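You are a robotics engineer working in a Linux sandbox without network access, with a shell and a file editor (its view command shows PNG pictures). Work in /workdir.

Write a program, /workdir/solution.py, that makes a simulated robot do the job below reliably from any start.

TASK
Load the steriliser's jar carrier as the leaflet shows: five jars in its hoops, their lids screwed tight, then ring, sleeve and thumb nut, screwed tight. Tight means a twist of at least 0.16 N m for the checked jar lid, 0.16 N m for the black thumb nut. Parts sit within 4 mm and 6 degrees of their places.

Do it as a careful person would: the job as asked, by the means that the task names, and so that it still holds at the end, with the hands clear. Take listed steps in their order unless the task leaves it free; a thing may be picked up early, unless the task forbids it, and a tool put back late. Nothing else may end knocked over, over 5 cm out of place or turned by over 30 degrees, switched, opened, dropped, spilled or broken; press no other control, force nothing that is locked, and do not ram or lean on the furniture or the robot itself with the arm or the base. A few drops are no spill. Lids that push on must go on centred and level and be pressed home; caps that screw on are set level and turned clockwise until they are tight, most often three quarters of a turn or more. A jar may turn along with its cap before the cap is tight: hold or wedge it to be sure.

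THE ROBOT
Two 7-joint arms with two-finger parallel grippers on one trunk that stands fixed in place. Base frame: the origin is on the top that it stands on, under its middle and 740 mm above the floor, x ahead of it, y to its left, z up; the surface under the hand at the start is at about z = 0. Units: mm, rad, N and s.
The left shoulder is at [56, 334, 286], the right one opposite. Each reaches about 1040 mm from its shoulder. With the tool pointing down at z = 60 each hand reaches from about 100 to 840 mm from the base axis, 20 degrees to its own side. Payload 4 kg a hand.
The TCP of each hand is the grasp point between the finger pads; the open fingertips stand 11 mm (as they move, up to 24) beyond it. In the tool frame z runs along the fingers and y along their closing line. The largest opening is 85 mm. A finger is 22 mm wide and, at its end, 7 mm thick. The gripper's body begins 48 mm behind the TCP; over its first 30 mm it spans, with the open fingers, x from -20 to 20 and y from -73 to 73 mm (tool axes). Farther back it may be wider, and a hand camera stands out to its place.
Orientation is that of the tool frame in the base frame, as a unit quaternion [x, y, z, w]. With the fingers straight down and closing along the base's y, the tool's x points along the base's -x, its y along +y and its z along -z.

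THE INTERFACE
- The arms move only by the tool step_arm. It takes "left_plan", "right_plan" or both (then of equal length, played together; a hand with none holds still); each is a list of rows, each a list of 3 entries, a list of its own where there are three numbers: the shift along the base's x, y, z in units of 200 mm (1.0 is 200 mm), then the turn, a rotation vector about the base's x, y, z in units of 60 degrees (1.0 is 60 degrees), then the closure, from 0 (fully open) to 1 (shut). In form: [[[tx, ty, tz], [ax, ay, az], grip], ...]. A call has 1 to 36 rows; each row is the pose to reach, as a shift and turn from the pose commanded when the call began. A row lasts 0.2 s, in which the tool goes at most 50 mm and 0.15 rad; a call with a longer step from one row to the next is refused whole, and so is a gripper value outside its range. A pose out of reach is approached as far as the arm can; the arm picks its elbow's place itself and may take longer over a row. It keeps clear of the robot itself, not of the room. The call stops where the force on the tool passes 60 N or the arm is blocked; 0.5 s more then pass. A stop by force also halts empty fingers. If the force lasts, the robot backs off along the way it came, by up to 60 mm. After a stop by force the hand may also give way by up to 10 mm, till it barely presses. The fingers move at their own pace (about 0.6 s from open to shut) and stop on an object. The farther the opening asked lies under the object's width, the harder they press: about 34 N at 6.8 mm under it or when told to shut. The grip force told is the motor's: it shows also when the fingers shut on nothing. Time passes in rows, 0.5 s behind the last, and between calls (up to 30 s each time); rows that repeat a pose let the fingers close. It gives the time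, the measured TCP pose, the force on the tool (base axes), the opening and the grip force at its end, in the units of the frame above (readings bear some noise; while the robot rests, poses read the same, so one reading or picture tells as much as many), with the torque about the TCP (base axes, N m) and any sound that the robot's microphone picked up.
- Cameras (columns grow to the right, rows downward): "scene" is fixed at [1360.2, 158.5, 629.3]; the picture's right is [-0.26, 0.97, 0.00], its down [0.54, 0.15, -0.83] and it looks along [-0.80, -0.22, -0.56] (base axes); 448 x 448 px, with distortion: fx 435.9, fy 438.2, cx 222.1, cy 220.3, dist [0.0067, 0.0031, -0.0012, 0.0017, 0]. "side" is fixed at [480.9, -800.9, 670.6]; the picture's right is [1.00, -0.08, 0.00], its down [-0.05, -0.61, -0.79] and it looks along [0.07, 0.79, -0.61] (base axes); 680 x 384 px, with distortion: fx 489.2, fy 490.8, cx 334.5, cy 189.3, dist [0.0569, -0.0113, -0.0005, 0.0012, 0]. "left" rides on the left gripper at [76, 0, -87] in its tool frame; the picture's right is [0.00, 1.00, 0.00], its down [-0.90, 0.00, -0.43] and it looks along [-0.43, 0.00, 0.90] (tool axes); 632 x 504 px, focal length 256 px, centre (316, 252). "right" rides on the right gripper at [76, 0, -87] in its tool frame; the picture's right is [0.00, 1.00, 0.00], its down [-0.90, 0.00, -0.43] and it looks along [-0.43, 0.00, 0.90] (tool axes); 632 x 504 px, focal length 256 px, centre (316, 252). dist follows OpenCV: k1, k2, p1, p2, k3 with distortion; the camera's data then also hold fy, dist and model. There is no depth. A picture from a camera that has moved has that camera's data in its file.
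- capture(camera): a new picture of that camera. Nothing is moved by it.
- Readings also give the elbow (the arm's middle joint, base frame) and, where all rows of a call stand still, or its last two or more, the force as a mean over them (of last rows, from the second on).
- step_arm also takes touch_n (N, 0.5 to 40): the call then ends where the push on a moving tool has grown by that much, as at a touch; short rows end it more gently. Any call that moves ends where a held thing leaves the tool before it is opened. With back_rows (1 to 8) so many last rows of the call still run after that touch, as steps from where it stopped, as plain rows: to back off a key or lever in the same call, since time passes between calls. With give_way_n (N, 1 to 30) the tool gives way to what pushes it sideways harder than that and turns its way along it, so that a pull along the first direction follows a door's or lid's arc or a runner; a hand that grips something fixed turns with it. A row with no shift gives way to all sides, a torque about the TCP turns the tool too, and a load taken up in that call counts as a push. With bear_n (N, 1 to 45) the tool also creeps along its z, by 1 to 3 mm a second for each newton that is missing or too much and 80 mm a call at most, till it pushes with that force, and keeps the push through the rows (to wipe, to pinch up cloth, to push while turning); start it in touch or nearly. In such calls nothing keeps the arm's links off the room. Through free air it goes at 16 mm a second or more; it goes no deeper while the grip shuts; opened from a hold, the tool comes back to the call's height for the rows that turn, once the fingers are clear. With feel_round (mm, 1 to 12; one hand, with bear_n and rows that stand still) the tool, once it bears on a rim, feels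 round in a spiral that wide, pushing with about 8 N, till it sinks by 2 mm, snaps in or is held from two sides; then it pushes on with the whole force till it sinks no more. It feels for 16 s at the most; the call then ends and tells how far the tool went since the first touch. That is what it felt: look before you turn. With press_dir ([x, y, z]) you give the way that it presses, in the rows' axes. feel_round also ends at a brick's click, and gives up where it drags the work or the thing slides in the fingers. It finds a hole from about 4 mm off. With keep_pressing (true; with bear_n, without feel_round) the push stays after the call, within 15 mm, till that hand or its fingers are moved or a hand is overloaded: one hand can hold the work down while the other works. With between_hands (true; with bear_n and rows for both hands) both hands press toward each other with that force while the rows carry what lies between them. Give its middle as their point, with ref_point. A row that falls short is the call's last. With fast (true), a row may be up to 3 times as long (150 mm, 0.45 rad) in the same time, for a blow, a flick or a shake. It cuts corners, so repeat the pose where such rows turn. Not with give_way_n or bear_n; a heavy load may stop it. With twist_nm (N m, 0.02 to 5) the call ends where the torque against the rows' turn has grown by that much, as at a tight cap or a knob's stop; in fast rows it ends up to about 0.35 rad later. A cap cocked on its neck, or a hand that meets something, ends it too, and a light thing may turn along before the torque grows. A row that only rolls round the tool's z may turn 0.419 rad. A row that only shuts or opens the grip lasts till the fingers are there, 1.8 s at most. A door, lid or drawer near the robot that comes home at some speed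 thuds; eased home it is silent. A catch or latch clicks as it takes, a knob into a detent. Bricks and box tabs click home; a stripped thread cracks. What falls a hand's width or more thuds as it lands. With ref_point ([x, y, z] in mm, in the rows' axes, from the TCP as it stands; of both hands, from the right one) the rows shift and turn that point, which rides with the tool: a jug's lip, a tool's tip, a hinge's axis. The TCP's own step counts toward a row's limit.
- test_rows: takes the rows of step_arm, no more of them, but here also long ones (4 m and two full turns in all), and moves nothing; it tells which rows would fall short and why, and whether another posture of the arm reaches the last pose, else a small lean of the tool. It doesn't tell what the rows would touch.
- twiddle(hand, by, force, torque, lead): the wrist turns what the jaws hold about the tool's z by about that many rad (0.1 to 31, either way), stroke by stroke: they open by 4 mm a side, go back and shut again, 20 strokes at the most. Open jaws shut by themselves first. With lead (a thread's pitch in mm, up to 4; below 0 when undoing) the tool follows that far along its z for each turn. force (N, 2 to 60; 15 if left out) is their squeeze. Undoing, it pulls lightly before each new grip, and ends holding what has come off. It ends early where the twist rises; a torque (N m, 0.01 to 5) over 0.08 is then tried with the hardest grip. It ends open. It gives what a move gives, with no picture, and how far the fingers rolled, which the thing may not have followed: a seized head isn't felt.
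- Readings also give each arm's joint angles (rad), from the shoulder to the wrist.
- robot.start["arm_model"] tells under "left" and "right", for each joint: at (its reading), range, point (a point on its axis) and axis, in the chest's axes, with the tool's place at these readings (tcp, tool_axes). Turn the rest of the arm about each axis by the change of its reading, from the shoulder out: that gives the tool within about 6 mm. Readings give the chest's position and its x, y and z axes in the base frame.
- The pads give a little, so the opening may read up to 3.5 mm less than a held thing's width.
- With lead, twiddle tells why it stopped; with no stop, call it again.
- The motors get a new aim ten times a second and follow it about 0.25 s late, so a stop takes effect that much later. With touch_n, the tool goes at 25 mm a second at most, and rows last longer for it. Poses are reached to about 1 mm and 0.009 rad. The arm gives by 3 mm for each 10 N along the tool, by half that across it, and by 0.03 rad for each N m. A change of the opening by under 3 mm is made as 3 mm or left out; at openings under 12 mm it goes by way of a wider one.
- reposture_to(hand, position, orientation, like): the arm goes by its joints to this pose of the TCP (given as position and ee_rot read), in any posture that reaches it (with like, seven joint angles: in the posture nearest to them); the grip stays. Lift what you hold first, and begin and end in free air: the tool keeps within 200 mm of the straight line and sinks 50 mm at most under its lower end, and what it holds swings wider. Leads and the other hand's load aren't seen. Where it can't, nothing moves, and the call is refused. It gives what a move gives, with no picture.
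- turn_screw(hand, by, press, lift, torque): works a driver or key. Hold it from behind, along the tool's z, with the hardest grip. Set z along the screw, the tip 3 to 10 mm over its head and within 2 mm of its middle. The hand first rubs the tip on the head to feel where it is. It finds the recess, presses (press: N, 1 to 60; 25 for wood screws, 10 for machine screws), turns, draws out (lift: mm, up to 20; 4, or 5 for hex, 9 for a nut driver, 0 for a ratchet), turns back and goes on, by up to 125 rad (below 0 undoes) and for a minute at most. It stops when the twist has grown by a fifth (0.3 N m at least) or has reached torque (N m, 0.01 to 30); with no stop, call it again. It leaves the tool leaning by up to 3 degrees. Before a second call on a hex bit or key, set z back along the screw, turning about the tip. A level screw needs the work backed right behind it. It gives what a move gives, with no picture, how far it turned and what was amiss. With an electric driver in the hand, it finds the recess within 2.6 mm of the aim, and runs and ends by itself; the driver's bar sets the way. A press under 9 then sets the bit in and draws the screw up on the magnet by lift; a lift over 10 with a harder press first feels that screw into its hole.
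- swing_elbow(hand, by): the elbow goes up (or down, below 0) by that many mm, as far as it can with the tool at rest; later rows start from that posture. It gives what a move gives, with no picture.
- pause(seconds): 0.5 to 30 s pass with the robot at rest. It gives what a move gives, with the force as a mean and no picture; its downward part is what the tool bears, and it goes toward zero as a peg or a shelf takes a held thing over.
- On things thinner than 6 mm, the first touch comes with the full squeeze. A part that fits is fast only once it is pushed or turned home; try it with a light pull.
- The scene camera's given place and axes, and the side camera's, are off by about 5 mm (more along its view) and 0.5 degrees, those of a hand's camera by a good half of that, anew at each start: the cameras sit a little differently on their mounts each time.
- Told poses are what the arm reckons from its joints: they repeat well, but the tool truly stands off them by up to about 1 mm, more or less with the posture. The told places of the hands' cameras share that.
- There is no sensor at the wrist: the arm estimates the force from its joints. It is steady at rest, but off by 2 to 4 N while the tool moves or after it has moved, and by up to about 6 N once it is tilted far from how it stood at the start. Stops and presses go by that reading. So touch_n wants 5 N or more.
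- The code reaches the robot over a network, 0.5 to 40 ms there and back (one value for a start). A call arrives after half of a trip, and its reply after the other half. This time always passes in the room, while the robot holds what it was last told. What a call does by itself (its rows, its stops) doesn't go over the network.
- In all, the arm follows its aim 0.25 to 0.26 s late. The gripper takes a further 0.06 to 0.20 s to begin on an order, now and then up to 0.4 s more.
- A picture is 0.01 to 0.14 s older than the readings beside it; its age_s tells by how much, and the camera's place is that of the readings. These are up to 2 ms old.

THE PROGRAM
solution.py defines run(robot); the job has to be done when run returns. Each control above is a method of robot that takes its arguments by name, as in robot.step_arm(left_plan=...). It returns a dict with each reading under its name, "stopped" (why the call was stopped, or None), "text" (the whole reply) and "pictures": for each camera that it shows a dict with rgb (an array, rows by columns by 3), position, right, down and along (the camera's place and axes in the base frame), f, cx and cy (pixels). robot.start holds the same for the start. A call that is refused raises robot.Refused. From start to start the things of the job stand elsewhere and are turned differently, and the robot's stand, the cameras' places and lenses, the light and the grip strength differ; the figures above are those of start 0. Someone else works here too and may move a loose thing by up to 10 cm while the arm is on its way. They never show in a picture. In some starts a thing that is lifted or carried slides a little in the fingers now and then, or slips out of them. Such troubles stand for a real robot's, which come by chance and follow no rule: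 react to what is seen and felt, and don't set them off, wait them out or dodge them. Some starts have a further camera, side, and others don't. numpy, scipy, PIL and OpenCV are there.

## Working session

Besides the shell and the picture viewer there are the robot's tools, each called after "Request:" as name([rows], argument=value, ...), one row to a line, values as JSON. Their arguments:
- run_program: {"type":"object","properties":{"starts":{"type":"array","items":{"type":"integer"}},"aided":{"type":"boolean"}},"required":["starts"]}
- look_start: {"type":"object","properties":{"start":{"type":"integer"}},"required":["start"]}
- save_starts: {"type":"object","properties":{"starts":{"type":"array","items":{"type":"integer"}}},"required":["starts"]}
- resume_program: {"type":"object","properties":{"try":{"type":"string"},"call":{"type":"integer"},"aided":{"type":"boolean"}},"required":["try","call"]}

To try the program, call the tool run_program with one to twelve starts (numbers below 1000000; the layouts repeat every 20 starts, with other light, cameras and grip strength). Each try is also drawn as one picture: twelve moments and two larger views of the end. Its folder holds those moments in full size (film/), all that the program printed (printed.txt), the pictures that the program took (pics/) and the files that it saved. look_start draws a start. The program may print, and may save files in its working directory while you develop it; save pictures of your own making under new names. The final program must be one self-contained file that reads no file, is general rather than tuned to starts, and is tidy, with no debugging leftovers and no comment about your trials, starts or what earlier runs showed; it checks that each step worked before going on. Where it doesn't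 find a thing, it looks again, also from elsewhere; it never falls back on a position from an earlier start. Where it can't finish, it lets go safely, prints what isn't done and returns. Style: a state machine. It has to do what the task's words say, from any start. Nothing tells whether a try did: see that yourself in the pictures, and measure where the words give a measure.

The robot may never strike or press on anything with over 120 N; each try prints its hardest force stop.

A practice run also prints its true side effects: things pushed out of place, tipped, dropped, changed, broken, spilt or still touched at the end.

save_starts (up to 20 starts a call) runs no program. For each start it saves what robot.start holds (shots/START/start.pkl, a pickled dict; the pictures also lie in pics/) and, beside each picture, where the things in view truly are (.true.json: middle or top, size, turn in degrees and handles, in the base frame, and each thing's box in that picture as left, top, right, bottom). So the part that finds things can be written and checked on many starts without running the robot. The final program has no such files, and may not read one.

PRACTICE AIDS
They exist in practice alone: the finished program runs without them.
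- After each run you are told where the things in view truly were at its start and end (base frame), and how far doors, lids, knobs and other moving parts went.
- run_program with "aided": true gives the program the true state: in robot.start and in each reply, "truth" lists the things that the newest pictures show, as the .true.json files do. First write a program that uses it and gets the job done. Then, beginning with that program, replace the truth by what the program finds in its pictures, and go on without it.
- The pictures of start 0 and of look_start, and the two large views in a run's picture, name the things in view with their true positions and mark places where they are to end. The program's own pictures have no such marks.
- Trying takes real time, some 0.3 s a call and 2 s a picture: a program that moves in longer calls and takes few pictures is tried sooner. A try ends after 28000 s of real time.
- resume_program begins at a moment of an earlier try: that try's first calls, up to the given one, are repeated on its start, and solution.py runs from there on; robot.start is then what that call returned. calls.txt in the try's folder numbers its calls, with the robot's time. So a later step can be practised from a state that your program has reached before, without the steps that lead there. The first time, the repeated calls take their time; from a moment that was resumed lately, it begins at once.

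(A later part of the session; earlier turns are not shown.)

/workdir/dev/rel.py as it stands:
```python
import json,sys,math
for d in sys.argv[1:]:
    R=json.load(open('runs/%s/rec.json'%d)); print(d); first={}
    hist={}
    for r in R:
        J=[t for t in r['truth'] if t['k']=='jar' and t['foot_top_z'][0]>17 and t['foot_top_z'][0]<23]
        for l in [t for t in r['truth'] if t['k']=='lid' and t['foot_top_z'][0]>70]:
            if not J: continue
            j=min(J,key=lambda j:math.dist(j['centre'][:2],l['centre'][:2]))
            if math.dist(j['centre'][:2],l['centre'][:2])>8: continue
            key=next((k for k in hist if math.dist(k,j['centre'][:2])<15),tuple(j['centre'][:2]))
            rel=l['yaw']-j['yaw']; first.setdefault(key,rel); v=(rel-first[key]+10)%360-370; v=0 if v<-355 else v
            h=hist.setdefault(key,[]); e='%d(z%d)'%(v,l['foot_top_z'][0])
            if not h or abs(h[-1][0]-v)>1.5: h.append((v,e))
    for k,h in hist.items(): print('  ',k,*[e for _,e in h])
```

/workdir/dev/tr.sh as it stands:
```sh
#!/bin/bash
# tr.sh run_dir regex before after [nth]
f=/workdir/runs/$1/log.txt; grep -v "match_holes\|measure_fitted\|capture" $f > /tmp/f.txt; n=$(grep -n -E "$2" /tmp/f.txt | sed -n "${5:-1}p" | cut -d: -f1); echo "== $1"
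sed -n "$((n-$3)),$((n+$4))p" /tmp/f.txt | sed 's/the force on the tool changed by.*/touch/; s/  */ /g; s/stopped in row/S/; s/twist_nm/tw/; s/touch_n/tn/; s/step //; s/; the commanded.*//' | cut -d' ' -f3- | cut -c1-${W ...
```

Request:
run_program(starts=[100,101,102,103,104,105,106,107,108,109,110,111], aided=true)

```text
start 100: the program ran to its end; ended at 1239 s after 671 calls; force stops 0; side effects: none; picture: runs/030_start100/film.png
truly, at the start (base frame, mm): jar carrier middle [463.0, -10.0, 92.0], turned 45.0 degrees; small rillettes jar middle [308.0, -126.0, 45.0], turned 91.0 degrees; small rillettes jar middle [258.0, -248.0, 45.0], turned -28.0 degrees; small rillettes jar middle [488.0, -219.0, 45.0], turned 45.0 degrees; small rillettes jar middle [329.0, -309.0, 45.0], turned -168.0 degrees; small rillettes jar middle [357.0, -207.0, 45.0], turned 15.0 degrees; clamping ring middle [567.0, 197.0, 23.0], turned 42.0 degrees; wooden sleeve middle [865.0, 90.0, 20.0], turned 64.0 degrees; checked jar lid middle [555.0, -159.0, 17.0], turned 45.0 degrees; checked jar lid middle [631.0, -111.0, 17.0], turned -144.0 degrees; checked jar lid middle [685.0, 77.0, 17.0], turned -48.0 degrees; checked jar lid middle [761.0, -11.0, 15.0], turned -89.0 degrees; checked jar lid middle [787.0, 316.0, 5.0], turned -33.0 degrees; black thumb nut middle [705.0, 252.0, 11.0], turned -80.0 degrees; jar board middle [488.0, -35.0, 13.0], turned 45.0 degrees; leaflet middle [275.0, 186.0, 133.0], turned 42.0 degrees
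truly, at the end (base frame, mm): jar carrier middle [464.0, -10.0, 92.0], turned 45.0 degrees; small rillettes jar middle [418.0, 37.0, 53.0], turned -20.0 degrees; small rillettes jar middle [475.0, -75.0, 53.0], turned -156.0 degrees; small rillettes jar middle [494.0, 50.0, 53.0], turned -101.0 degrees; small rillettes jar middle [530.0, -20.0, 53.0], turned 33.0 degrees; small rillettes jar middle [406.0, -41.0, 53.0], turned -55.0 degrees; clamping ring middle [465.0, -10.0, 99.0], turned 44.0 degrees; wooden sleeve middle [463.0, -10.0, 130.0], turned 84.0 degrees; checked jar lid middle [406.0, -41.0, 83.0], turned 29.0 degrees; checked jar lid middle [475.0, -75.0, 83.0], turned -173.0 degrees; checked jar lid middle [418.0, 37.0, 83.0], turned 105.0 degrees; checked jar lid middle [494.0, 50.0, 83.0], turned 32.0 degrees; checked jar lid middle [530.0, -20.0, 83.0], turned 87.0 degrees; black thumb nut middle [464.0, -10.0, 160.0], turned -105.0 degrees; cheese mill middle [178.0, 723.0, 245.0], turned -135.0 degrees; nutcracker lever middle [324.0, 829.0, 286.0], turned to 0.0 degrees (shut 0.0, open 77.0)
truly, parts that move: nutcracker lever turns from 0 (shut) to 77 (open) degrees: 0 at the start, 0 to 0 on the way, 0 at the end
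The carrier is loaded.

start 101: the program ran to its end; ended at 1257 s after 679 calls; force stops 0; side effects: none; picture: runs/030_start101/film.png
truly, at the start (base frame, mm): jar carrier middle [534.0, 60.0, 92.0], turned 45.0 degrees; small rillettes jar middle [383.0, -266.0, 45.0], turned 58.0 degrees; small rillettes jar middle [639.0, -74.0, 45.0], turned 135.0 degrees; small rillettes jar middle [583.0, -131.0, 45.0], turned -54.0 degrees; small rillettes jar middle [335.0, -170.0, 45.0], turned 143.0 degrees; small rillettes jar middle [467.0, -120.0, 45.0], turned 45.0 degrees; clamping ring middle [704.0, 181.0, 23.0], turned 45.0 degrees; wooden sleeve middle [923.0, 128.0, 9.0], turned -119.0 degrees; checked jar lid middle [366.0, -83.0, 17.0], turned -168.0 degrees; checked jar lid middle [686.0, -28.0, 17.0], turned 45.0 degrees; checked jar lid middle [762.0, 24.0, 17.0], turned 141.0 degrees; checked jar lid middle [856.0, 80.0, 14.0], turned 140.0 degrees; checked jar lid middle [752.0, 425.0, 5.0], turned -11.0 degrees; black thumb nut middle [857.0, 294.0, 9.0], turned -96.0 degrees; leaflet middle [308.0, 216.0, 133.0], turned 50.0 degrees; jar board middle [559.0, 36.0, 13.0], turned 45.0 degrees
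truly, at the end (base frame, mm): jar carrier middle [534.0, 60.0, 92.0], turned 45.0 degrees; small rillettes jar middle [601.0, 50.0, 53.0], turned -40.0 degrees; small rillettes jar middle [488.0, 108.0, 53.0], turned -29.0 degrees; small rillettes jar middle [564.0, 118.0, 53.0], turned -152.0 degrees; small rillettes jar middle [546.0, -5.0, 53.0], turned -18.0 degrees; small rillettes jar middle [476.0, 29.0, 53.0], turned 20.0 degrees; clamping ring middle [535.0, 61.0, 99.0], turned 45.0 degrees; wooden sleeve middle [534.0, 61.0, 130.0], turned 106.0 degrees; checked jar lid middle [546.0, -5.0, 83.0], turned -154.0 degrees; checked jar lid middle [476.0, 29.0, 83.0], turned -136.0 degrees; checked jar lid middle [488.0, 108.0, 83.0], turned -102.0 degrees; checked jar lid middle [601.0, 50.0, 83.0], turned 113.0 degrees; checked jar lid middle [564.0, 118.0, 83.0], turned 49.0 degrees; black thumb nut middle [534.0, 60.0, 160.0], turned -126.0 degrees; cheese mill middle [249.0, 794.0, 245.0], turned -135.0 degrees; spinner lid middle [-5.0, 627.0, 243.0], turned to -0.0 degrees (shut 0.0, open 95.0)
truly, parts that move: spinner lid turns from 0 (shut) to 95 (open) degrees: -0 at the start, -0 to -0 on the way, -0 at the end
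The carrier is loaded.

start 102: the program ran to its end; ended at 1314 s after 649 calls; force stops 0; side effects: none; picture: runs/030_start102/film.png
truly, at the start (base frame, mm): jar carrier middle [497.0, -46.0, 92.0], turned 91.0 degrees; small rillettes jar middle [501.0, -232.0, 45.0], turned -100.0 degrees; small rillettes jar middle [698.0, -251.0, 45.0], turned -104.0 degrees; small rillettes jar middle [687.0, -343.0, 45.0], turned -146.0 degrees; small rillettes jar middle [541.0, -355.0, 45.0], turned -153.0 degrees; small rillettes jar middle [672.0, -166.0, 45.0], turned -97.0 degrees; clamping ring middle [527.0, 161.0, 23.0], turned 91.0 degrees; wooden sleeve middle [451.0, 264.0, 32.0], turned -75.0 degrees; checked jar lid middle [650.0, -72.0, 17.0], turned -16.0 degrees; checked jar lid middle [665.0, 3.0, 17.0], turned 91.0 degrees; checked jar lid middle [664.0, 88.0, 17.0], turned 91.0 degrees; checked jar lid middle [662.0, 173.0, 17.0], turned 91.0 degrees; checked jar lid middle [685.0, 346.0, 5.0], turned 111.0 degrees; black thumb nut middle [614.0, 359.0, 9.0], turned 176.0 degrees; jar board middle [532.0, -45.0, 13.0], turned 91.0 degrees; leaflet middle [211.0, 17.0, 133.0], turned 82.0 degrees
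truly, at the end (base frame, mm): jar carrier middle [496.0, -46.0, 92.0], turned 91.0 degrees; small rillettes jar middle [430.0, -48.0, 53.0], turned -170.0 degrees; small rillettes jar middle [478.0, -111.0, 53.0], turned 97.0 degrees; small rillettes jar middle [552.0, -83.0, 53.0], turned 96.0 degrees; small rillettes jar middle [548.0, -5.0, 53.0], turned -127.0 degrees; small rillettes jar middle [474.0, 15.0, 53.0], turned -174.0 degrees; clamping ring middle [496.0, -45.0, 99.0], turned 90.0 degrees; wooden sleeve middle [497.0, -46.0, 130.0], turned -82.0 degrees; checked jar lid middle [430.0, -48.0, 83.0], turned 121.0 degrees; checked jar lid middle [474.0, 15.0, 83.0], turned 64.0 degrees; checked jar lid middle [548.0, -5.0, 83.0], turned 145.0 degrees; checked jar lid middle [478.0, -111.0, 83.0], turned -166.0 degrees; checked jar lid middle [552.0, -83.0, 83.0], turned 87.0 degrees; black thumb nut middle [496.0, -46.0, 160.0], turned 176.0 degrees
insert: the jar does not go down in its place
The carrier is loaded.

start 103: the program ran to its end; ended at 1321 s after 720 calls; force stops 0; side effects: none; picture: runs/030_start103/film.png
truly, at the start (base frame, mm): jar carrier middle [502.0, 23.0, 92.0], turned 44.0 degrees; small rillettes jar middle [412.0, -325.0, 45.0], turned -163.0 degrees; small rillettes jar middle [456.0, -231.0, 45.0], turned 47.0 degrees; small rillettes jar middle [524.0, -186.0, 45.0], turned 44.0 degrees; small rillettes jar middle [339.0, -238.0, 45.0], turned 98.0 degrees; small rillettes jar middle [408.0, -130.0, 45.0], turned -45.0 degrees; clamping ring middle [640.0, 185.0, 23.0], turned 40.0 degrees; wooden sleeve middle [731.0, 328.0, 20.0], turned 69.0 degrees; checked jar lid middle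 [592.0, -127.0, 17.0], turned 44.0 degrees; checked jar lid middle [678.0, -84.0, 17.0], turned -43.0 degrees; checked jar lid middle [714.0, -8.0, 17.0], turned 44.0 degrees; checked jar lid middle [751.0, 75.0, 17.0], turned -10.0 degrees; checked jar lid middle [826.0, 137.0, 17.0], turned 77.0 degrees; black thumb nut middle [857.0, 235.0, 9.0], turned 121.0 degrees; leaflet middle [324.0, 233.0, 133.0], turned 40.0 degrees; jar board middle [527.0, -2.0, 13.0], turned 44.0 degrees
truly, at the end (base frame, mm): jar carrier middle [503.0, 23.0, 92.0], turned 44.0 degrees; small rillettes jar middle [513.0, -42.0, 53.0], turned 172.0 degrees; small rillettes jar middle [444.0, -5.0, 53.0], turned -2.0 degrees; small rillettes jar middle [532.0, 81.0, 53.0], turned -89.0 degrees; small rillettes jar middle [569.0, 12.0, 53.0], turned 87.0 degrees; small rillettes jar middle [457.0, 72.0, 53.0], turned -165.0 degrees; clamping ring middle [503.0, 24.0, 99.0], turned 43.0 degrees; wooden sleeve middle [502.0, 23.0, 130.0], turned 24.0 degrees; checked jar lid middle [444.0, -5.0, 83.0], turned 64.0 degrees; checked jar lid middle [513.0, -42.0, 83.0], turned 33.0 degrees; checked jar lid middle [457.0, 72.0, 83.0], turned 174.0 degrees; checked jar lid middle [532.0, 81.0, 83.0], turned 168.0 degrees; checked jar lid middle [569.0, 12.0, 83.0], turned 179.0 degrees; black thumb nut middle [503.0, 23.0, 160.0], turned 116.0 degrees; cheese mill presser middle [229.0, 760.0, 352.0], slid to -0.0 (shut 0.0, open 38.0); cheese mill lid middle [214.0, 775.0, 383.0], turned to -0.0 degrees (shut 0.0, open 100.0)
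truly, parts that move: cheese mill presser slides from 0 (shut) to 38 (open) mm: -0 at the start, -0 to -0 on the way, -0 at the end; cheese mill lid turns from 0 (shut) to 100 (open) degrees: -0 at the start, -0 to -0 on the way, -0 at the end
carry: the left hand did not get where it was sent (stopped in row 5 (left hand): the held thing left the tool; the commanded pose is now the measured one)
The carrier is loaded.

start 104: the program ran to its end; ended at 1190 s after 631 calls; force stops 0; side effects: none; picture: runs/030_start104/film.png
truly, at the start (base frame, mm): jar carrier middle [463.0, -10.0, 92.0], turned 45.0 degrees; small rillettes jar middle [331.0, -325.0, 45.0], turned 69.0 degrees; small rillettes jar middle [413.0, -284.0, 45.0], turned -54.0 degrees; small rillettes jar middle [489.0, -201.0, 45.0], turned 34.0 degrees; small rillettes jar middle [274.0, -228.0, 45.0], turned -51.0 degrees; small rillettes jar middle [281.0, -128.0, 45.0], turned 136.0 degrees; clamping ring middle [633.0, 110.0, 23.0], turned 45.0 degrees; wooden sleeve middle [779.0, 207.0, 20.0], turned 64.0 degrees; checked jar lid middle [555.0, -159.0, 17.0], turned 45.0 degrees; checked jar lid middle [615.0, -99.0, 17.0], turned 45.0 degrees; checked jar lid middle [681.0, -65.0, 17.0], turned -122.0 degrees; checked jar lid middle [752.0, 9.0, 17.0], turned -33.0 degrees; checked jar lid middle [680.0, 308.0, 5.0], turned 138.0 degrees; black thumb nut middle [795.0, 96.0, 21.0], turned 130.0 degrees; leaflet middle [242.0, 193.0, 133.0], turned 44.0 degrees; jar board middle [488.0, -35.0, 13.0], turned 45.0 degrees
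truly, at the end (base frame, mm): jar carrier middle [463.0, -10.0, 92.0], turned 45.0 degrees; small rillettes jar middle [474.0, -76.0, 53.0], turned -44.0 degrees; small rillettes jar middle [492.0, 48.0, 53.0], turned -167.0 degrees; small rillettes jar middle [416.0, 38.0, 53.0], turned -5.0 degrees; small rillettes jar middle [529.0, -22.0, 53.0], turned -124.0 degrees; small rillettes jar middle [404.0, -40.0, 53.0], turned -22.0 degrees; clamping ring middle [464.0, -10.0, 99.0], turned 44.0 degrees; wooden sleeve middle [463.0, -11.0, 130.0], turned 35.0 degrees; checked jar lid middle [404.0, -40.0, 83.0], turned 152.0 degrees; checked jar lid middle [474.0, -76.0, 83.0], turned 166.0 degrees; checked jar lid middle [416.0, 38.0, 83.0], turned 15.0 degrees; checked jar lid middle [529.0, -22.0, 83.0], turned 114.0 degrees; checked jar lid middle [492.0, 48.0, 83.0], turned -131.0 degrees; black thumb nut middle [463.0, -10.0, 160.0], turned 147.0 degrees; cheese mill middle [178.0, 723.0, 245.0], turned -135.0 degrees; cheese dish middle [116.0, 661.0, 140.0], turned -135.0 degrees
The carrier is loaded.

start 105: the program ran to its end; ended at 1245 s after 654 calls; force stops 0; side effects: none; picture: runs/030_start105/film.png
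truly, at the start (base frame, mm): jar carrier middle [431.0, -47.0, 92.0], turned 46.0 degrees; small rillettes jar middle [314.0, -392.0, 45.0], turned 50.0 degrees; small rillettes jar middle [398.0, -316.0, 45.0], turned 46.0 degrees; small rillettes jar middle [356.0, -232.0, 45.0], turned 24.0 degrees; small rillettes jar middle [253.0, -162.0, 45.0], turned -73.0 degrees; small rillettes jar middle [246.0, -332.0, 45.0], turned 107.0 degrees; clamping ring middle [600.0, 75.0, 23.0], turned 46.0 degrees; wooden sleeve middle [677.0, 218.0, 20.0], turned 78.0 degrees; checked jar lid middle [554.0, -203.0, 17.0], turned 125.0 degrees; checked jar lid middle [584.0, -134.0, 17.0], turned 46.0 degrees; checked jar lid middle [643.0, -73.0, 17.0], turned 46.0 degrees; checked jar lid middle [703.0, -13.0, 17.0], turned 46.0 degrees; checked jar lid middle [762.0, 48.0, 17.0], turned 46.0 degrees; black thumb nut middle [819.0, 110.0, 9.0], turned 12.0 degrees; leaflet middle [247.0, 192.0, 133.0], turned 52.0 degrees; jar board middle [456.0, -72.0, 13.0], turned 46.0 degrees
truly, at the end (base frame, mm): jar carrier middle [431.0, -47.0, 92.0], turned 45.0 degrees; small rillettes jar middle [372.0, -79.0, 53.0], turned -65.0 degrees; small rillettes jar middle [461.0, 12.0, 53.0], turned 35.0 degrees; small rillettes jar middle [383.0, 0.0, 53.0], turned -15.0 degrees; small rillettes jar middle [498.0, -57.0, 53.0], turned -143.0 degrees; small rillettes jar middle [442.0, -114.0, 53.0], turned 21.0 degrees; clamping ring middle [431.0, -46.0, 99.0], turned 46.0 degrees; wooden sleeve middle [431.0, -47.0, 130.0], turned 78.0 degrees; checked jar lid middle [442.0, -114.0, 83.0], turned 111.0 degrees; checked jar lid middle [372.0, -79.0, 83.0], turned 61.0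 degrees; checked jar lid middle [498.0, -57.0, 83.0], turned 122.0 degrees; checked jar lid middle [461.0, 12.0, 83.0], turned 77.0 degrees; checked jar lid middle [383.0, 0.0, 83.0], turned 121.0 degrees; black thumb nut middle [431.0, -47.0, 160.0], turned -2.0 degrees; cheese mill presser middle [159.0, 690.0, 352.0], slid to -0.0 (shut 0.0, open 38.0); cheese mill lid middle [144.0, 705.0, 383.0], turned to -0.0 degrees (shut 0.0, open 100.0)
truly, parts that move: cheese mill presser slides from 0 (shut) to 38 (open) mm: -0 at the start, -0 to -0 on the way, -0 at the end; cheese mill lid turns from 0 (shut) to 100 (open) degrees: -0 at the start, -0 to -0 on the way, -0 at the end
The carrier is loaded.

start 106: the program ran to its end; ended at 1198 s after 619 calls; force stops 0; side effects: none; picture: runs/030_start106/film.png
truly, at the start (base frame, mm): jar carrier middle [485.0, -130.0, 92.0], turned 90.0 degrees; small rillettes jar middle [676.0, -428.0, 45.0], turned -108.0 degrees; small rillettes jar middle [650.0, -345.0, 45.0], turned 90.0 degrees; small rillettes jar middle [650.0, -260.0, 45.0], turned 90.0 degrees; small rillettes jar middle [571.0, -453.0, 45.0], turned 121.0 degrees; small rillettes jar middle [565.0, -305.0, 45.0], turned 90.0 degrees; clamping ring middle [505.0, 102.0, 23.0], turned 92.0 degrees; wooden sleeve middle [669.0, 261.0, 20.0], turned -5.0 degrees; checked jar lid middle [669.0, -187.0, 17.0], turned 9.0 degrees; checked jar lid middle [480.0, -310.0, 17.0], turned 21.0 degrees; checked jar lid middle [655.0, 0.0, 17.0], turned 90.0 degrees; checked jar lid middle [655.0, 85.0, 17.0], turned 90.0 degrees; checked jar lid middle [562.0, 231.0, 13.0], turned -179.0 degrees; black thumb nut middle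 [492.0, 247.0, 9.0], turned -13.0 degrees; leaflet middle [185.0, -43.0, 133.0], turned 94.0 degrees; jar board middle [520.0, -130.0, 13.0], turned 90.0 degrees
truly, at the end (base frame, mm): jar carrier middle [485.0, -130.0, 92.0], turned 90.0 degrees; small rillettes jar middle [540.0, -169.0, 53.0], turned 155.0 degrees; small rillettes jar middle [466.0, -192.0, 53.0], turned -40.0 degrees; small rillettes jar middle [464.0, -67.0, 53.0], turned 2.0 degrees; small rillettes jar middle [539.0, -90.0, 53.0], turned 113.0 degrees; small rillettes jar middle [418.0, -129.0, 53.0], turned 21.0 degrees; clamping ring middle [485.0, -129.0, 99.0], turned 89.0 degrees; wooden sleeve middle [486.0, -130.0, 130.0], turned 10.0 degrees; checked jar lid middle [466.0, -192.0, 83.0], turned 57.0 degrees; checked jar lid middle [418.0, -129.0, 83.0], turned -174.0 degrees; checked jar lid middle [464.0, -67.0, 83.0], turned 177.0 degrees; checked jar lid middle [539.0, -90.0, 83.0], turned 180.0 degrees; checked jar lid middle [540.0, -169.0, 83.0], turned 138.0 degrees; black thumb nut middle [485.0, -130.0, 160.0], turned -10.0 degrees
The carrier is loaded.

start 107: the program ran to its end; ended at 1571 s after 791 calls; force stops 0; side effects: none; picture: runs/030_start107/film.png
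truly, at the start (base frame, mm): jar carrier middle [463.0, -10.0, 92.0], turned 45.0 degrees; small rillettes jar middle [343.0, -364.0, 45.0], turned 73.0 degrees; small rillettes jar middle [267.0, -211.0, 45.0], turned 147.0 degrees; small rillettes jar middle [505.0, -215.0, 45.0], turned -145.0 degrees; small rillettes jar middle [312.0, -135.0, 45.0], turned -13.0 degrees; small rillettes jar middle [412.0, -249.0, 45.0], turned -69.0 degrees; clamping ring middle [633.0, 110.0, 23.0], turned 45.0 degrees; wooden sleeve middle [761.0, 223.0, 20.0], turned -63.0 degrees; checked jar lid middle [555.0, -159.0, 17.0], turned 45.0 degrees; checked jar lid middle [615.0, -99.0, 17.0], turned 45.0 degrees; checked jar lid middle [675.0, -39.0, 17.0], turned 45.0 degrees; checked jar lid middle [528.0, 168.0, 17.0], turned -132.0 degrees; checked jar lid middle [668.0, 248.0, 17.0], turned -156.0 degrees; black thumb nut middle [813.0, 169.0, 9.0], turned 6.0 degrees; leaflet middle [266.0, 196.0, 133.0], turned 44.0 degrees; jar board middle [488.0, -35.0, 13.0], turned 45.0 degrees
truly, at the end (base frame, mm): jar carrier middle [464.0, -10.0, 92.0], turned 45.0 degrees; small rillettes jar middle [531.0, -21.0, 53.0], turned -84.0 degrees; small rillettes jar middle [476.0, -75.0, 53.0], turned 121.0 degrees; small rillettes jar middle [495.0, 49.0, 53.0], turned 89.0 degrees; small rillettes jar middle [419.0, 36.0, 53.0], turned -96.0 degrees; small rillettes jar middle [405.0, -39.0, 53.0], turned -149.0 degrees; clamping ring middle [465.0, -9.0, 99.0], turned 45.0 degrees; wooden sleeve middle [465.0, -10.0, 130.0], turned -52.0 degrees; checked jar lid middle [405.0, -39.0, 83.0], turned 109.0 degrees; checked jar lid middle [476.0, -75.0, 83.0], turned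 173.0 degrees; checked jar lid middle [531.0, -21.0, 83.0], turned -146.0 degrees; checked jar lid middle [419.0, 36.0, 83.0], turned 5.0 degrees; checked jar lid middle [495.0, 49.0, 83.0], turned -127.0 degrees; black thumb nut middle [464.0, -10.0, 160.0], turned 6.0 degrees; cheese mill middle [178.0, 723.0, 245.0], turned -135.0 degrees; nutcracker lever middle [324.0, 829.0, 286.0], turned to 0.0 degrees (shut 0.0, open 77.0)
truly, parts that move: nutcracker lever turns from 0 (shut) to 77 (open) degrees: 0 at the start, 0 to 0 on the way, 0 at the end
fetch: the jar is no longer where it was
carry: the right hand did not get where it was sent (stopped in row 5 (right hand): the held thing left the tool; the commanded pose is now the measured one)
insert: the sleeve does not go down in its place
The carrier is loaded.

start 108: the program ran to its end; ended at 1428 s after 743 calls; force stops 0; side effects: none; picture: runs/030_start108/film.png
truly, at the start (base frame, mm): jar carrier middle [463.0, -10.0, 92.0], turned 45.0 degrees; small rillettes jar middle [245.0, -208.0, 45.0], turned 86.0 degrees; small rillettes jar middle [287.0, -395.0, 27.0], turned -49.0 degrees; small rillettes jar middle [526.0, -233.0, 45.0], turned -131.0 degrees; small rillettes jar middle [270.0, -303.0, 45.0], turned -120.0 degrees; small rillettes jar middle [397.0, -229.0, 45.0], turned -108.0 degrees; clamping ring middle [633.0, 110.0, 23.0], turned 45.0 degrees; wooden sleeve middle [764.0, 256.0, 20.0], turned 96.0 degrees; checked jar lid middle [319.0, -112.0, 17.0], turned -50.0 degrees; checked jar lid middle [615.0, -99.0, 17.0], turned 45.0 degrees; checked jar lid middle [698.0, -50.0, 17.0], turned 36.0 degrees; checked jar lid middle [792.0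, 58.0, 17.0], turned -144.0 degrees; checked jar lid middle [821.0, 143.0, 13.0], turned 65.0 degrees; black thumb nut middle [686.0, 245.0, 21.0], turned -14.0 degrees; leaflet middle [323.0, 213.0, 133.0], turned 45.0 degrees; jar board middle [488.0, -35.0, 13.0], turned 45.0 degrees
truly, at the end (base frame, mm): jar carrier middle [464.0, -10.0, 92.0], turned 45.0 degrees; small rillettes jar middle [405.0, -38.0, 53.0], turned 62.0 degrees; small rillettes jar middle [475.0, -75.0, 53.0], turned 103.0 degrees; small rillettes jar middle [417.0, 38.0, 53.0], turned 148.0 degrees; small rillettes jar middle [530.0, -19.0, 53.0], turned 115.0 degrees; small rillettes jar middle [493.0, 50.0, 53.0], turned -129.0 degrees; clamping ring middle [465.0, -10.0, 99.0], turned 45.0 degrees; wooden sleeve middle [464.0, -10.0, 130.0], turned 97.0 degrees; checked jar lid middle [475.0, -75.0, 83.0], turned 9.0 degrees; checked jar lid middle [405.0, -38.0, 83.0], turned 63.0 degrees; checked jar lid middle [417.0, 38.0, 83.0], turned 161.0 degrees; checked jar lid middle [530.0, -19.0, 83.0], turned 11.0 degrees; checked jar lid middle [493.0, 50.0, 83.0], turned 6.0 degrees; black thumb nut middle [464.0, -10.0, 160.0], turned -44.0 degrees; cheese mill presser middle [194.0, 725.0, 352.0], slid to -0.0 (shut 0.0, open 38.0); cheese mill lid middle [179.0, 740.0, 383.0], turned to -0.0 degrees (shut 0.0, open 100.0)
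truly, parts that move: cheese mill presser slides from 0 (shut) to 38 (open) mm: -0 at the start, -0 to -0 on the way, -0 at the end; cheese mill lid turns from 0 (shut) to 100 (open) degrees: -0 at the start, -0 to -0 on the way, -0 at the end
fetch: the right fingers did not close on the jar
The carrier is loaded.

start 109: the program ran to its end; ended at 1237 s after 669 calls; force stops 0; side effects: none; picture: runs/030_start109/film.png
truly, at the start (base frame, mm): jar carrier middle [506.0, -103.0, 92.0], turned 135.0 degrees; small rillettes jar middle [602.0, -262.0, 45.0], turned 121.0 degrees; small rillettes jar middle [735.0, -173.0, 45.0], turned 48.0 degrees; small rillettes jar middle [796.0, -119.0, 45.0], turned 42.0 degrees; small rillettes jar middle [770.0, -285.0, 45.0], turned -99.0 degrees; small rillettes jar middle [837.0, -195.0, 45.0], turned 89.0 degrees; clamping ring middle [305.0, 64.0, 23.0], turned -131.0 degrees; wooden sleeve middle [250.0, 166.0, 20.0], turned -157.0 degrees; checked jar lid middle [654.0, -11.0, 17.0], turned 135.0 degrees; checked jar lid middle [617.0, 64.0, 17.0], turned 126.0 degrees; checked jar lid middle [567.0, 136.0, 15.0], turned 163.0 degrees; checked jar lid middle [474.0, 170.0, 17.0], turned 135.0 degrees; checked jar lid middle [414.0, 230.0, 17.0], turned 135.0 degrees; black thumb nut middle [354.0, 289.0, 9.0], turned 57.0 degrees; leaflet middle [281.0, -245.0, 133.0], turned 135.0 degrees; jar board middle [530.0, -78.0, 13.0], turned 135.0 degrees
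truly, at the end (base frame, mm): jar carrier middle [505.0, -103.0, 92.0], turned 135.0 degrees; small rillettes jar middle [460.0, -150.0, 53.0], turned -9.0 degrees; small rillettes jar middle [446.0, -74.0, 53.0], turned -22.0 degrees; small rillettes jar middle [537.0, -162.0, 53.0], turned -45.0 degrees; small rillettes jar middle [515.0, -38.0, 53.0], turned 101.0 degrees; small rillettes jar middle [571.0, -91.0, 53.0], turned -56.0 degrees; clamping ring middle [505.0, -103.0, 99.0], turned -153.0 degrees; wooden sleeve middle [506.0, -103.0, 130.0], turned -157.0 degrees; checked jar lid middle [460.0, -150.0, 83.0], turned -165.0 degrees; checked jar lid middle [446.0, -74.0, 83.0], turned -115.0 degrees; checked jar lid middle [537.0, -162.0, 83.0], turned 162.0 degrees; checked jar lid middle [515.0, -38.0, 83.0], turned -166.0 degrees; checked jar lid middle [571.0, -91.0, 83.0], turned -152.0 degrees; black thumb nut middle [505.0, -103.0, 160.0], turned 74.0 degrees; spinner crank middle [-26.0, -674.0, 282.0], turned to -0.0 degrees (shut 0.0, open 360.0); leaflet middle [281.0, -245.0, 133.0], turned 135.0 degrees
truly, parts that move: spinner crank turns from 0 (shut) to 360 (open) degrees: -0 at the start, -0 to -0 on the way, -0 at the end
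The carrier is loaded.

start 110: the program ran to its end; ended at 1292 s after 685 calls; force stops 0; side effects: none; picture: runs/030_start110/film.png
truly, at the start (base frame, mm): jar carrier middle [463.0, -10.0, 92.0], turned 45.0 degrees; small rillettes jar middle [394.0, -362.0, 45.0], turned 107.0 degrees; small rillettes jar middle [359.0, -269.0, 45.0], turned 112.0 degrees; small rillettes jar middle [214.0, -329.0, 27.0], turned -44.0 degrees; small rillettes jar middle [294.0, -138.0, 45.0], turned -79.0 degrees; small rillettes jar middle [514.0, -225.0, 45.0], turned 141.0 degrees; clamping ring middle [611.0, 148.0, 23.0], turned -48.0 degrees; wooden sleeve middle [753.0, 236.0, 9.0], turned -46.0 degrees; checked jar lid middle [555.0, -159.0, 17.0], turned 45.0 degrees; checked jar lid middle [615.0, -99.0, 17.0], turned 45.0 degrees; checked jar lid middle [712.0, -62.0, 15.0], turned -47.0 degrees; checked jar lid middle [762.0, 28.0, 17.0], turned 178.0 degrees; checked jar lid middle [839.0, 246.0, 5.0], turned 90.0 degrees; black thumb nut middle [675.0, 261.0, 21.0], turned 63.0 degrees; leaflet middle [286.0, 215.0, 133.0], turned 46.0 degrees; jar board middle [488.0, -35.0, 13.0], turned 45.0 degrees
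truly, at the end (base frame, mm): jar carrier middle [463.0, -10.0, 92.0], turned 45.0 degrees; small rillettes jar middle [529.0, -19.0, 53.0], turned -21.0 degrees; small rillettes jar middle [405.0, -38.0, 53.0], turned 45.0 degrees; small rillettes jar middle [474.0, -75.0, 53.0], turned -80.0 degrees; small rillettes jar middle [416.0, 37.0, 53.0], turned 166.0 degrees; small rillettes jar middle [493.0, 50.0, 53.0], turned -3.0 degrees; clamping ring middle [464.0, -11.0, 99.0], turned -27.0 degrees; wooden sleeve middle [464.0, -9.0, 130.0], turned 37.0 degrees; checked jar lid middle [405.0, -38.0, 83.0], turned 137.0 degrees; checked jar lid middle [474.0, -75.0, 83.0], turned 105.0 degrees; checked jar lid middle [416.0, 37.0, 83.0], turned 27.0 degrees; checked jar lid middle [529.0, -19.0, 83.0], turned -13.0 degrees; checked jar lid middle [493.0, 50.0, 83.0], turned 150.0 degrees; black thumb nut middle [463.0, -10.0, 160.0], turned 65.0 degrees; cheese mill lid middle [179.0, 740.0, 383.0], turned to -0.0 degrees (shut 0.0, open 100.0); cheese mill crank middle [178.0, 733.0, 280.0], turned to -0.0 degrees (shut 0.0, open 360.0)
truly, parts that move: cheese mill lid turns from 0 (shut) to 100 (open) degrees: -0 at the start, -0 to -0 on the way, -0 at the end; cheese mill crank turns from 0 (shut) to 360 (open) degrees: -0 at the start, -0 to -0 on the way, -0 at the end
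The carrier is loaded.

start 111: the program ran to its end; ended at 1553 s after 761 calls; force stops 0; side effects: none; picture: runs/030_start111/film.png
truly, at the start (base frame, mm): jar carrier middle [463.0, -11.0, 92.0], turned 45.0 degrees; small rillettes jar middle [318.0, -216.0, 45.0], turned 142.0 degrees; small rillettes jar middle [250.0, -264.0, 45.0], turned 92.0 degrees; small rillettes jar middle [488.0, -219.0, 45.0], turned 45.0 degrees; small rillettes jar middle [291.0, -132.0, 45.0], turned 130.0 degrees; small rillettes jar middle [410.0, -294.0, 45.0], turned 120.0 degrees; clamping ring middle [633.0, 110.0, 23.0], turned 45.0 degrees; wooden sleeve middle [745.0, 246.0, 20.0], turned 137.0 degrees; checked jar lid middle [555.0, -159.0, 17.0], turned 45.0 degrees; checked jar lid middle [615.0, -99.0, 17.0], turned 45.0 degrees; checked jar lid middle [736.0, -42.0, 14.0], turned 147.0 degrees; checked jar lid middle [780.0, 32.0, 17.0], turned 135.0 degrees; checked jar lid middle [716.0, 315.0, 5.0], turned 135.0 degrees; black thumb nut middle [817.0, 140.0, 11.0], turned 85.0 degrees; leaflet middle [252.0, 195.0, 133.0], turned 43.0 degrees; jar board middle [488.0, -35.0, 13.0], turned 45.0 degrees
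truly, at the end (base frame, mm): jar carrier middle [462.0, -10.0, 92.0], turned 45.0 degrees; small rillettes jar middle [493.0, 48.0, 53.0], turned 8.0 degrees; small rillettes jar middle [526.0, -21.0, 53.0], turned 18.0 degrees; small rillettes jar middle [402.0, -40.0, 53.0], turned -37.0 degrees; small rillettes jar middle [415.0, 37.0, 53.0], turned 48.0 degrees; small rillettes jar middle [473.0, -75.0, 53.0], turned 77.0 degrees; clamping ring middle [462.0, -9.0, 99.0], turned 51.0 degrees; wooden sleeve middle [463.0, -11.0, 130.0], turned 151.0 degrees; checked jar lid middle [402.0, -40.0, 83.0], turned 150.0 degrees; checked jar lid middle [473.0, -75.0, 83.0], turned 126.0 degrees; checked jar lid middle [526.0, -21.0, 83.0], turned -145.0 degrees; checked jar lid middle [493.0, 48.0, 83.0], turned 102.0 degrees; checked jar lid middle [415.0, 37.0, 83.0], turned -131.0 degrees; black thumb nut middle [462.0, -10.0, 160.0], turned 99.0 degrees; cheese mill crank middle [179.0, 733.0, 280.0], turned to -0.0 degrees (shut 0.0, open 360.0); cheese mill middle [179.0, 723.0, 245.0], turned -135.0 degrees
truly, parts that move: cheese mill crank turns from 0 (shut) to 360 (open) degrees: -0 at the start, -0 to -0 on the way, -0 at the end
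fetch: the jar is no longer where it was
carry: the right hand did not get where it was sent (stopped in row 9 (right hand): the held thing left the tool; the commanded pose is now the measured one)
The carrier is loaded.
```

```bash
cd /workdir; cp -rl runs/030_* v/data/; cp -r src v/src_030; grep -n "ring" runs/030_start111/log.txt | grep -v search_parts | cut -c1-170 | tail -22; python3 dev/rel.py $(cd runs; ls -d 030_*) | awk '/^030/{printf "\n%s",$1;next}{printf " %s",$NF}'; echo
```

```text
1378: 1759   measure_fitted ring0 z88.9 v0.53 d[0.2 0.1 0.6] err[-1.3 -0.4 0.9] tilt0 spin0.7
1379: 1759   measure_fitted ring0 z88.9 v0.53 d[0.4 0.3 0.6] err[-1.3 -0.4 0.9] tilt0 spin0.7
1399: 1779   measure_fitted ring0 z89.2 v0.56 d[0.4 0.2 0.3] err[-0.9 -0.2 1.2] tilt0 spin0.2
1412: 1798   measure_fitted ring0 z89.1 v0.61 d[0.3 -0.1 0.1] err[-1.0 -0.6 1.1] tilt0 spin0.2
1415: 1798   measure_fitted ring0 z89.1 v0.61 d[0.3 -0.1 0.1] err[-1.0 -0.6 1.1] tilt0 spin0.2
1416: 1799   measure_fitted ring0 z89.0 v0.61 d[-0.3 -0.3 0.1] err[-0.9 -0.5 1.0] tilt0 spin0.2
1442: 1839   measure_fitted ringNone z88.3 v0.28 d[-0.3 0.8 -0.7] err[-1.2 0.3 0.3] tilt0 spin-0.4
1443: 1839   measure_fitted ringNone z87.5 v0.13 d[0.4 -1.2 -1.5] err[15.5 -69.8 -0.5] tilt0 spin-30.8
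1480: 1840   measure_fitted ring0 z88.3 v0.10 d[-0.2 1.5 -0.6] err[15.4 -68.3 0.3] tilt0 spin-31.3
1487: 1844   measure_fitted ring0 z88.5 v0.42 d[0.1 -0.9 -0.5] err[-1.1 -0.6 0.5] tilt0 spin0.7
1490: 1844   measure_fitted ring0 z88.5 v0.42 d[0.1 -0.9 -0.5] err[-1.1 -0.6 0.5] tilt0 spin0.7
1491: 1844   measure_fitted ring0 z88.5 v0.42 d[0.0 0.1 -0.4] err[-1.1 -0.6 0.5] tilt0 spin0.7
1538: 1905   measure_fitted ring0 z89.1 v0.59 d[0.1 -0.1 0.6] err[-1.0 -0.7 1.1] tilt0 spin0.2
1541: 1905   measure_fitted ring0 z89.1 v0.59 d[0.1 -0.1 0.6] err[-1.0 -0.7 1.1] tilt0 spin0.2
1542: 1905   measure_fitted ring0 z89.0 v0.59 d[0.2 0.2 0.5] err[-1.0 -0.7 1.0] tilt0 spin0.2
1563: 1923   measure_fitted ring0 z88.8 v0.43 d[-0.1 -0.3 -0.3] err[-1.0 -1.0 0.8] tilt0 spin0.2
1578: 1982   measure_fitted ring0 z88.8 v0.52 d[-0.9 0.4 -0.3] err[0.2 -0.3 0.8] tilt0 spin0.3
1581: 1982   measure_fitted ring0 z88.8 v0.52 d[-0.9 0.4 -0.3] err[0.2 -0.3 0.8] tilt0 spin0.3
1582: 1982   measure_fitted ring0 z88.8 v0.52 d[-0.5 -0.1 -0.3] err[0.2 -0.3 0.8] tilt0 spin0.3
1607: 2395   measure_fitted ring0 z89.6 v0.38 d[-0.4 0.4 0.8] err[-0.2 0.1 1.6] tilt0 spin0.3
1610: 2395   measure_fitted ring0 z89.6 v0.38 d[-0.4 0.4 0.8] err[-0.2 0.1 1.6] tilt0 spin0.3
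1611: 2395   measure_fitted ring0 z89.5 v0.38 d[-0.0 -0.1 0.8] err[-0.2 0.1 1.5] tilt0 spin0.3

030_start100 -216(z78) -216(z78) -216(z78) -215(z78) -215(z78)
030_start101 -216(z78) -216(z78) -217(z78) -214(z78) -214(z78)
030_start102 -215(z78) -216(z78) -216(z78) -216(z78) -217(z78)
030_start103 -216(z78) -216(z78) -216(z78) -214(z78) -217(z78)
030_start104 -215(z78) -216(z78) -214(z78) -215(z78) -215(z78)
030_start105 -216(z78) -214(z78) -215(z78) -214(z78) -215(z78)
030_start106 -216(z78) -214(z78) -215(z78) -217(z78) -215(z78)
030_start107 -216(z78) -214(z78) -217(z78) -213(z78) -216(z78)
030_start108 -214(z78) -214(z78) -213(z78) -214(z78) -215(z78)
030_start109 -215(z78) -216(z78) -216(z78) -217(z78) -216(z78)
030_start110 -216(z78) -216(z78) -216(z78) -212(z78) -216(z78)
030_start111 -216(z78) -216(z78) -216(z78) -216(z78) -215(z78)
```

```bash
cd /workdir; W=160 dev/tr.sh 030_start102 "TROUBLE" 8 6;  W=160 dev/tr.sh 030_start107 "TROUBLE insert" 8 6; grep -h "sleeve at" runs/030_start107/log.txt | cut -c1-200 | tail -12
```

```text
== 030_start102
STATE insert 
measure_held jar at (556.6, -7.3, 102.8), tilted 1 deg v0.18 d[8.6 -0.0 -9.7] err[-9.4 2.7 16.3] tilt1
#108 r t222 [540.7 -4.0 118.6] yaw 165 tilt 1.1 Fz -3.5 Tz -0.04 w 51.6 20.2 
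#109 r t223 [539.9 -4.0 112.8] yaw 165 tilt 1.2 Fz -1.2 Tz -0.1 w 51.6 20.2 tn=6 S 3 (right hand): touch
#110 r t240 [541.7 -5.2 110.3] yaw 165 tilt 1.0 Fz 6.1 Tz -0.02 w 50.8 19.1 bear_n=8 feel_round=4 the right tool went since the first touch: [0.9, -3.0, -1.8]
#111 r t241 [541.2 -4.3 108.8] yaw 165 tilt 0.9 Fz -2.0 Tz -0.04 w 50.5 18.4 tn=6 S 3 (right hand): touch
measure_held jar at (553.0, -6.9, 71.9), tilted 3 deg v0.25 d[12.6 -0.5 11.7] err[-9.0 4.1 -9.1] tilt15
#113 r t243 [541.1 -4.3 118.8] yaw 165 tilt 1.0 Fz -4.0 Tz -0.13 w 50.5 18.9 tw=2 
TROUBLE insert the jar does not go down in its place 
STATE recover 
#114 r t247 [527.5 -352.1 100.0] yaw 165 tilt 2.5 Fz -2.0 Tz -0.15 w 50.5 19.3 
STATE set_down 
#115 r t249 [527.5 -352.1 77.1] yaw 165 tilt 2.7 Fz -3.2 Tz -0.18 w 50.5 18.9 tn=6 S 9 (right hand): touch
#116 r t251 [527.6 -352.1 77.2] yaw 165 tilt 2.2 Fz -1.0 Tz -0.23 w 62.1 0.1 tw=2 
#117 r t252 [525.5 -351.6 127.6] yaw 165 tilt 2.5 Fz -1.4 Tz -0.19 w 62.1 0.0 tw=2 
== 030_start107
#694 l t1215 [464.1 -10.4 228.0] yaw -165 tilt 0.2 Fz 1.1 Tz -0.03 w 18.5 20.1 
STATE insert 
measure_held sleeve at (464.0, -10.4, 202.6), tilted 0 deg v0.63 d[0.0 0.0 0.0] err[1.0 0.6 -0.4] tilt1
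#696 l t1216 [464.5 -10.3 227.8] yaw -165 tilt 0.2 Fz 1.1 Tz -0.03 w 18.5 20.4 
#697 l t1218 [465.5 -10.3 187.0] yaw -165 tilt 0.2 Fz 1.1 Tz -0.14 w 18.5 21.3 tn=6 S 11 (left hand): touch
#698 l t1237 [471.3 -8.0 150.9] yaw -165 tilt 1.3 Fz 9.7 Tz -0.04 w 18.5 20.4 bear_n=8 feel_round=4 the left tool went since the first touch: [5.8, 2.4, -4.4]
measure_held sleeve at (461.5, -10.7, 119.7), tilted 4 deg v0.51 d[-9.3 0.1 6.0] err[-3.5 -0.7 -10.3] tilt0
#700 l t1239 [474.8 -4.5 224.0] yaw -165 tilt 0.9 Fz 0.5 Tz -0.02 w 18.5 19.5 tw=2 
TROUBLE insert the sleeve does not go down in its place 
STATE recover 
#701 l t1243 [648.0 233.0 83.6] yaw -165 tilt 2.9 Fz -0.3 Tz -0.07 w 18.5 19.9 
STATE set_down 
#702 l t1246 [648.5 233.0 54.2] yaw -165 tilt 2.9 Fz 1.8 Tz -0.12 w 18.5 21.1 tn=6 S 10 (left hand): touch
#703 l t1247 [648.4 233.0 54.1] yaw -165 tilt 2.9 Fz 1.5 Tz -0.14 w 29.6 0.1 tw=2 
#704 l t1248 [645.1 232.3 103.9] yaw -165 tilt 2.9 Fz 0.5 Tz -0.21 w 29.6 0.1 tw=2 
 1869   search_parts sleeve at (761.0, 223.0, 20.0), tilted 0 deg v0.51 err[0.0 0.0 0.0] tilt0
 1870   search_parts sleeve at (761.2, 222.7, 20.0), tilted 0 deg v0.21 err[0.2 -0.3 0.0] tilt0
 1882 STATE fetch left sleeve at (639.9, 231.0, 32.0), tilted 0 deg -> sleeve at (464.5, -9.8, 130.3), tilted 0 deg slot 0 lean 0
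 1887   search_parts sleeve at (640.3, 231.2, 32.0), tilted 0 deg v0.59 err[0.3 0.2 0.0] tilt0
 1888   search_parts sleeve at (640.1, 231.1, 32.0), tilted 0 deg v0.67 err[0.1 0.1 0.0] tilt0
 1902   measure_held sleeve at (464.0, -10.4, 202.6), tilted 0 deg v0.63 d[0.0 0.0 0.0] err[1.0 0.6 -0.4] tilt1
 1960   measure_held sleeve at (461.5, -10.7, 119.7), tilted 4 deg v0.51 d[-9.3 0.1 6.0] err[-3.5 -0.7 -10.3] tilt0
 2010   search_parts sleeve at (641.3, 231.4, 32.0), tilted 0 deg v0.54 
 2021 STATE fetch left sleeve at (641.3, 231.4, 32.0), tilted 0 deg -> sleeve at (464.7, -9.8, 130.3), tilted 0 deg slot 0 lean 0
 2026   search_parts sleeve at (641.2, 231.0, 32.0), tilted 0 deg v0.58 err[0.2 -0.0 0.0] tilt0
 2027   search_parts sleeve at (641.1, 231.1, 32.0), tilted 0 deg v0.68 err[0.1 0.1 0.0] tilt0
 2036   measure_held sleeve at (464.3, -10.0, 203.5), tilted 0 deg v0.65 d[0.0 0.0 0.0] err[0.3 0.0 -0.5] tilt0
```

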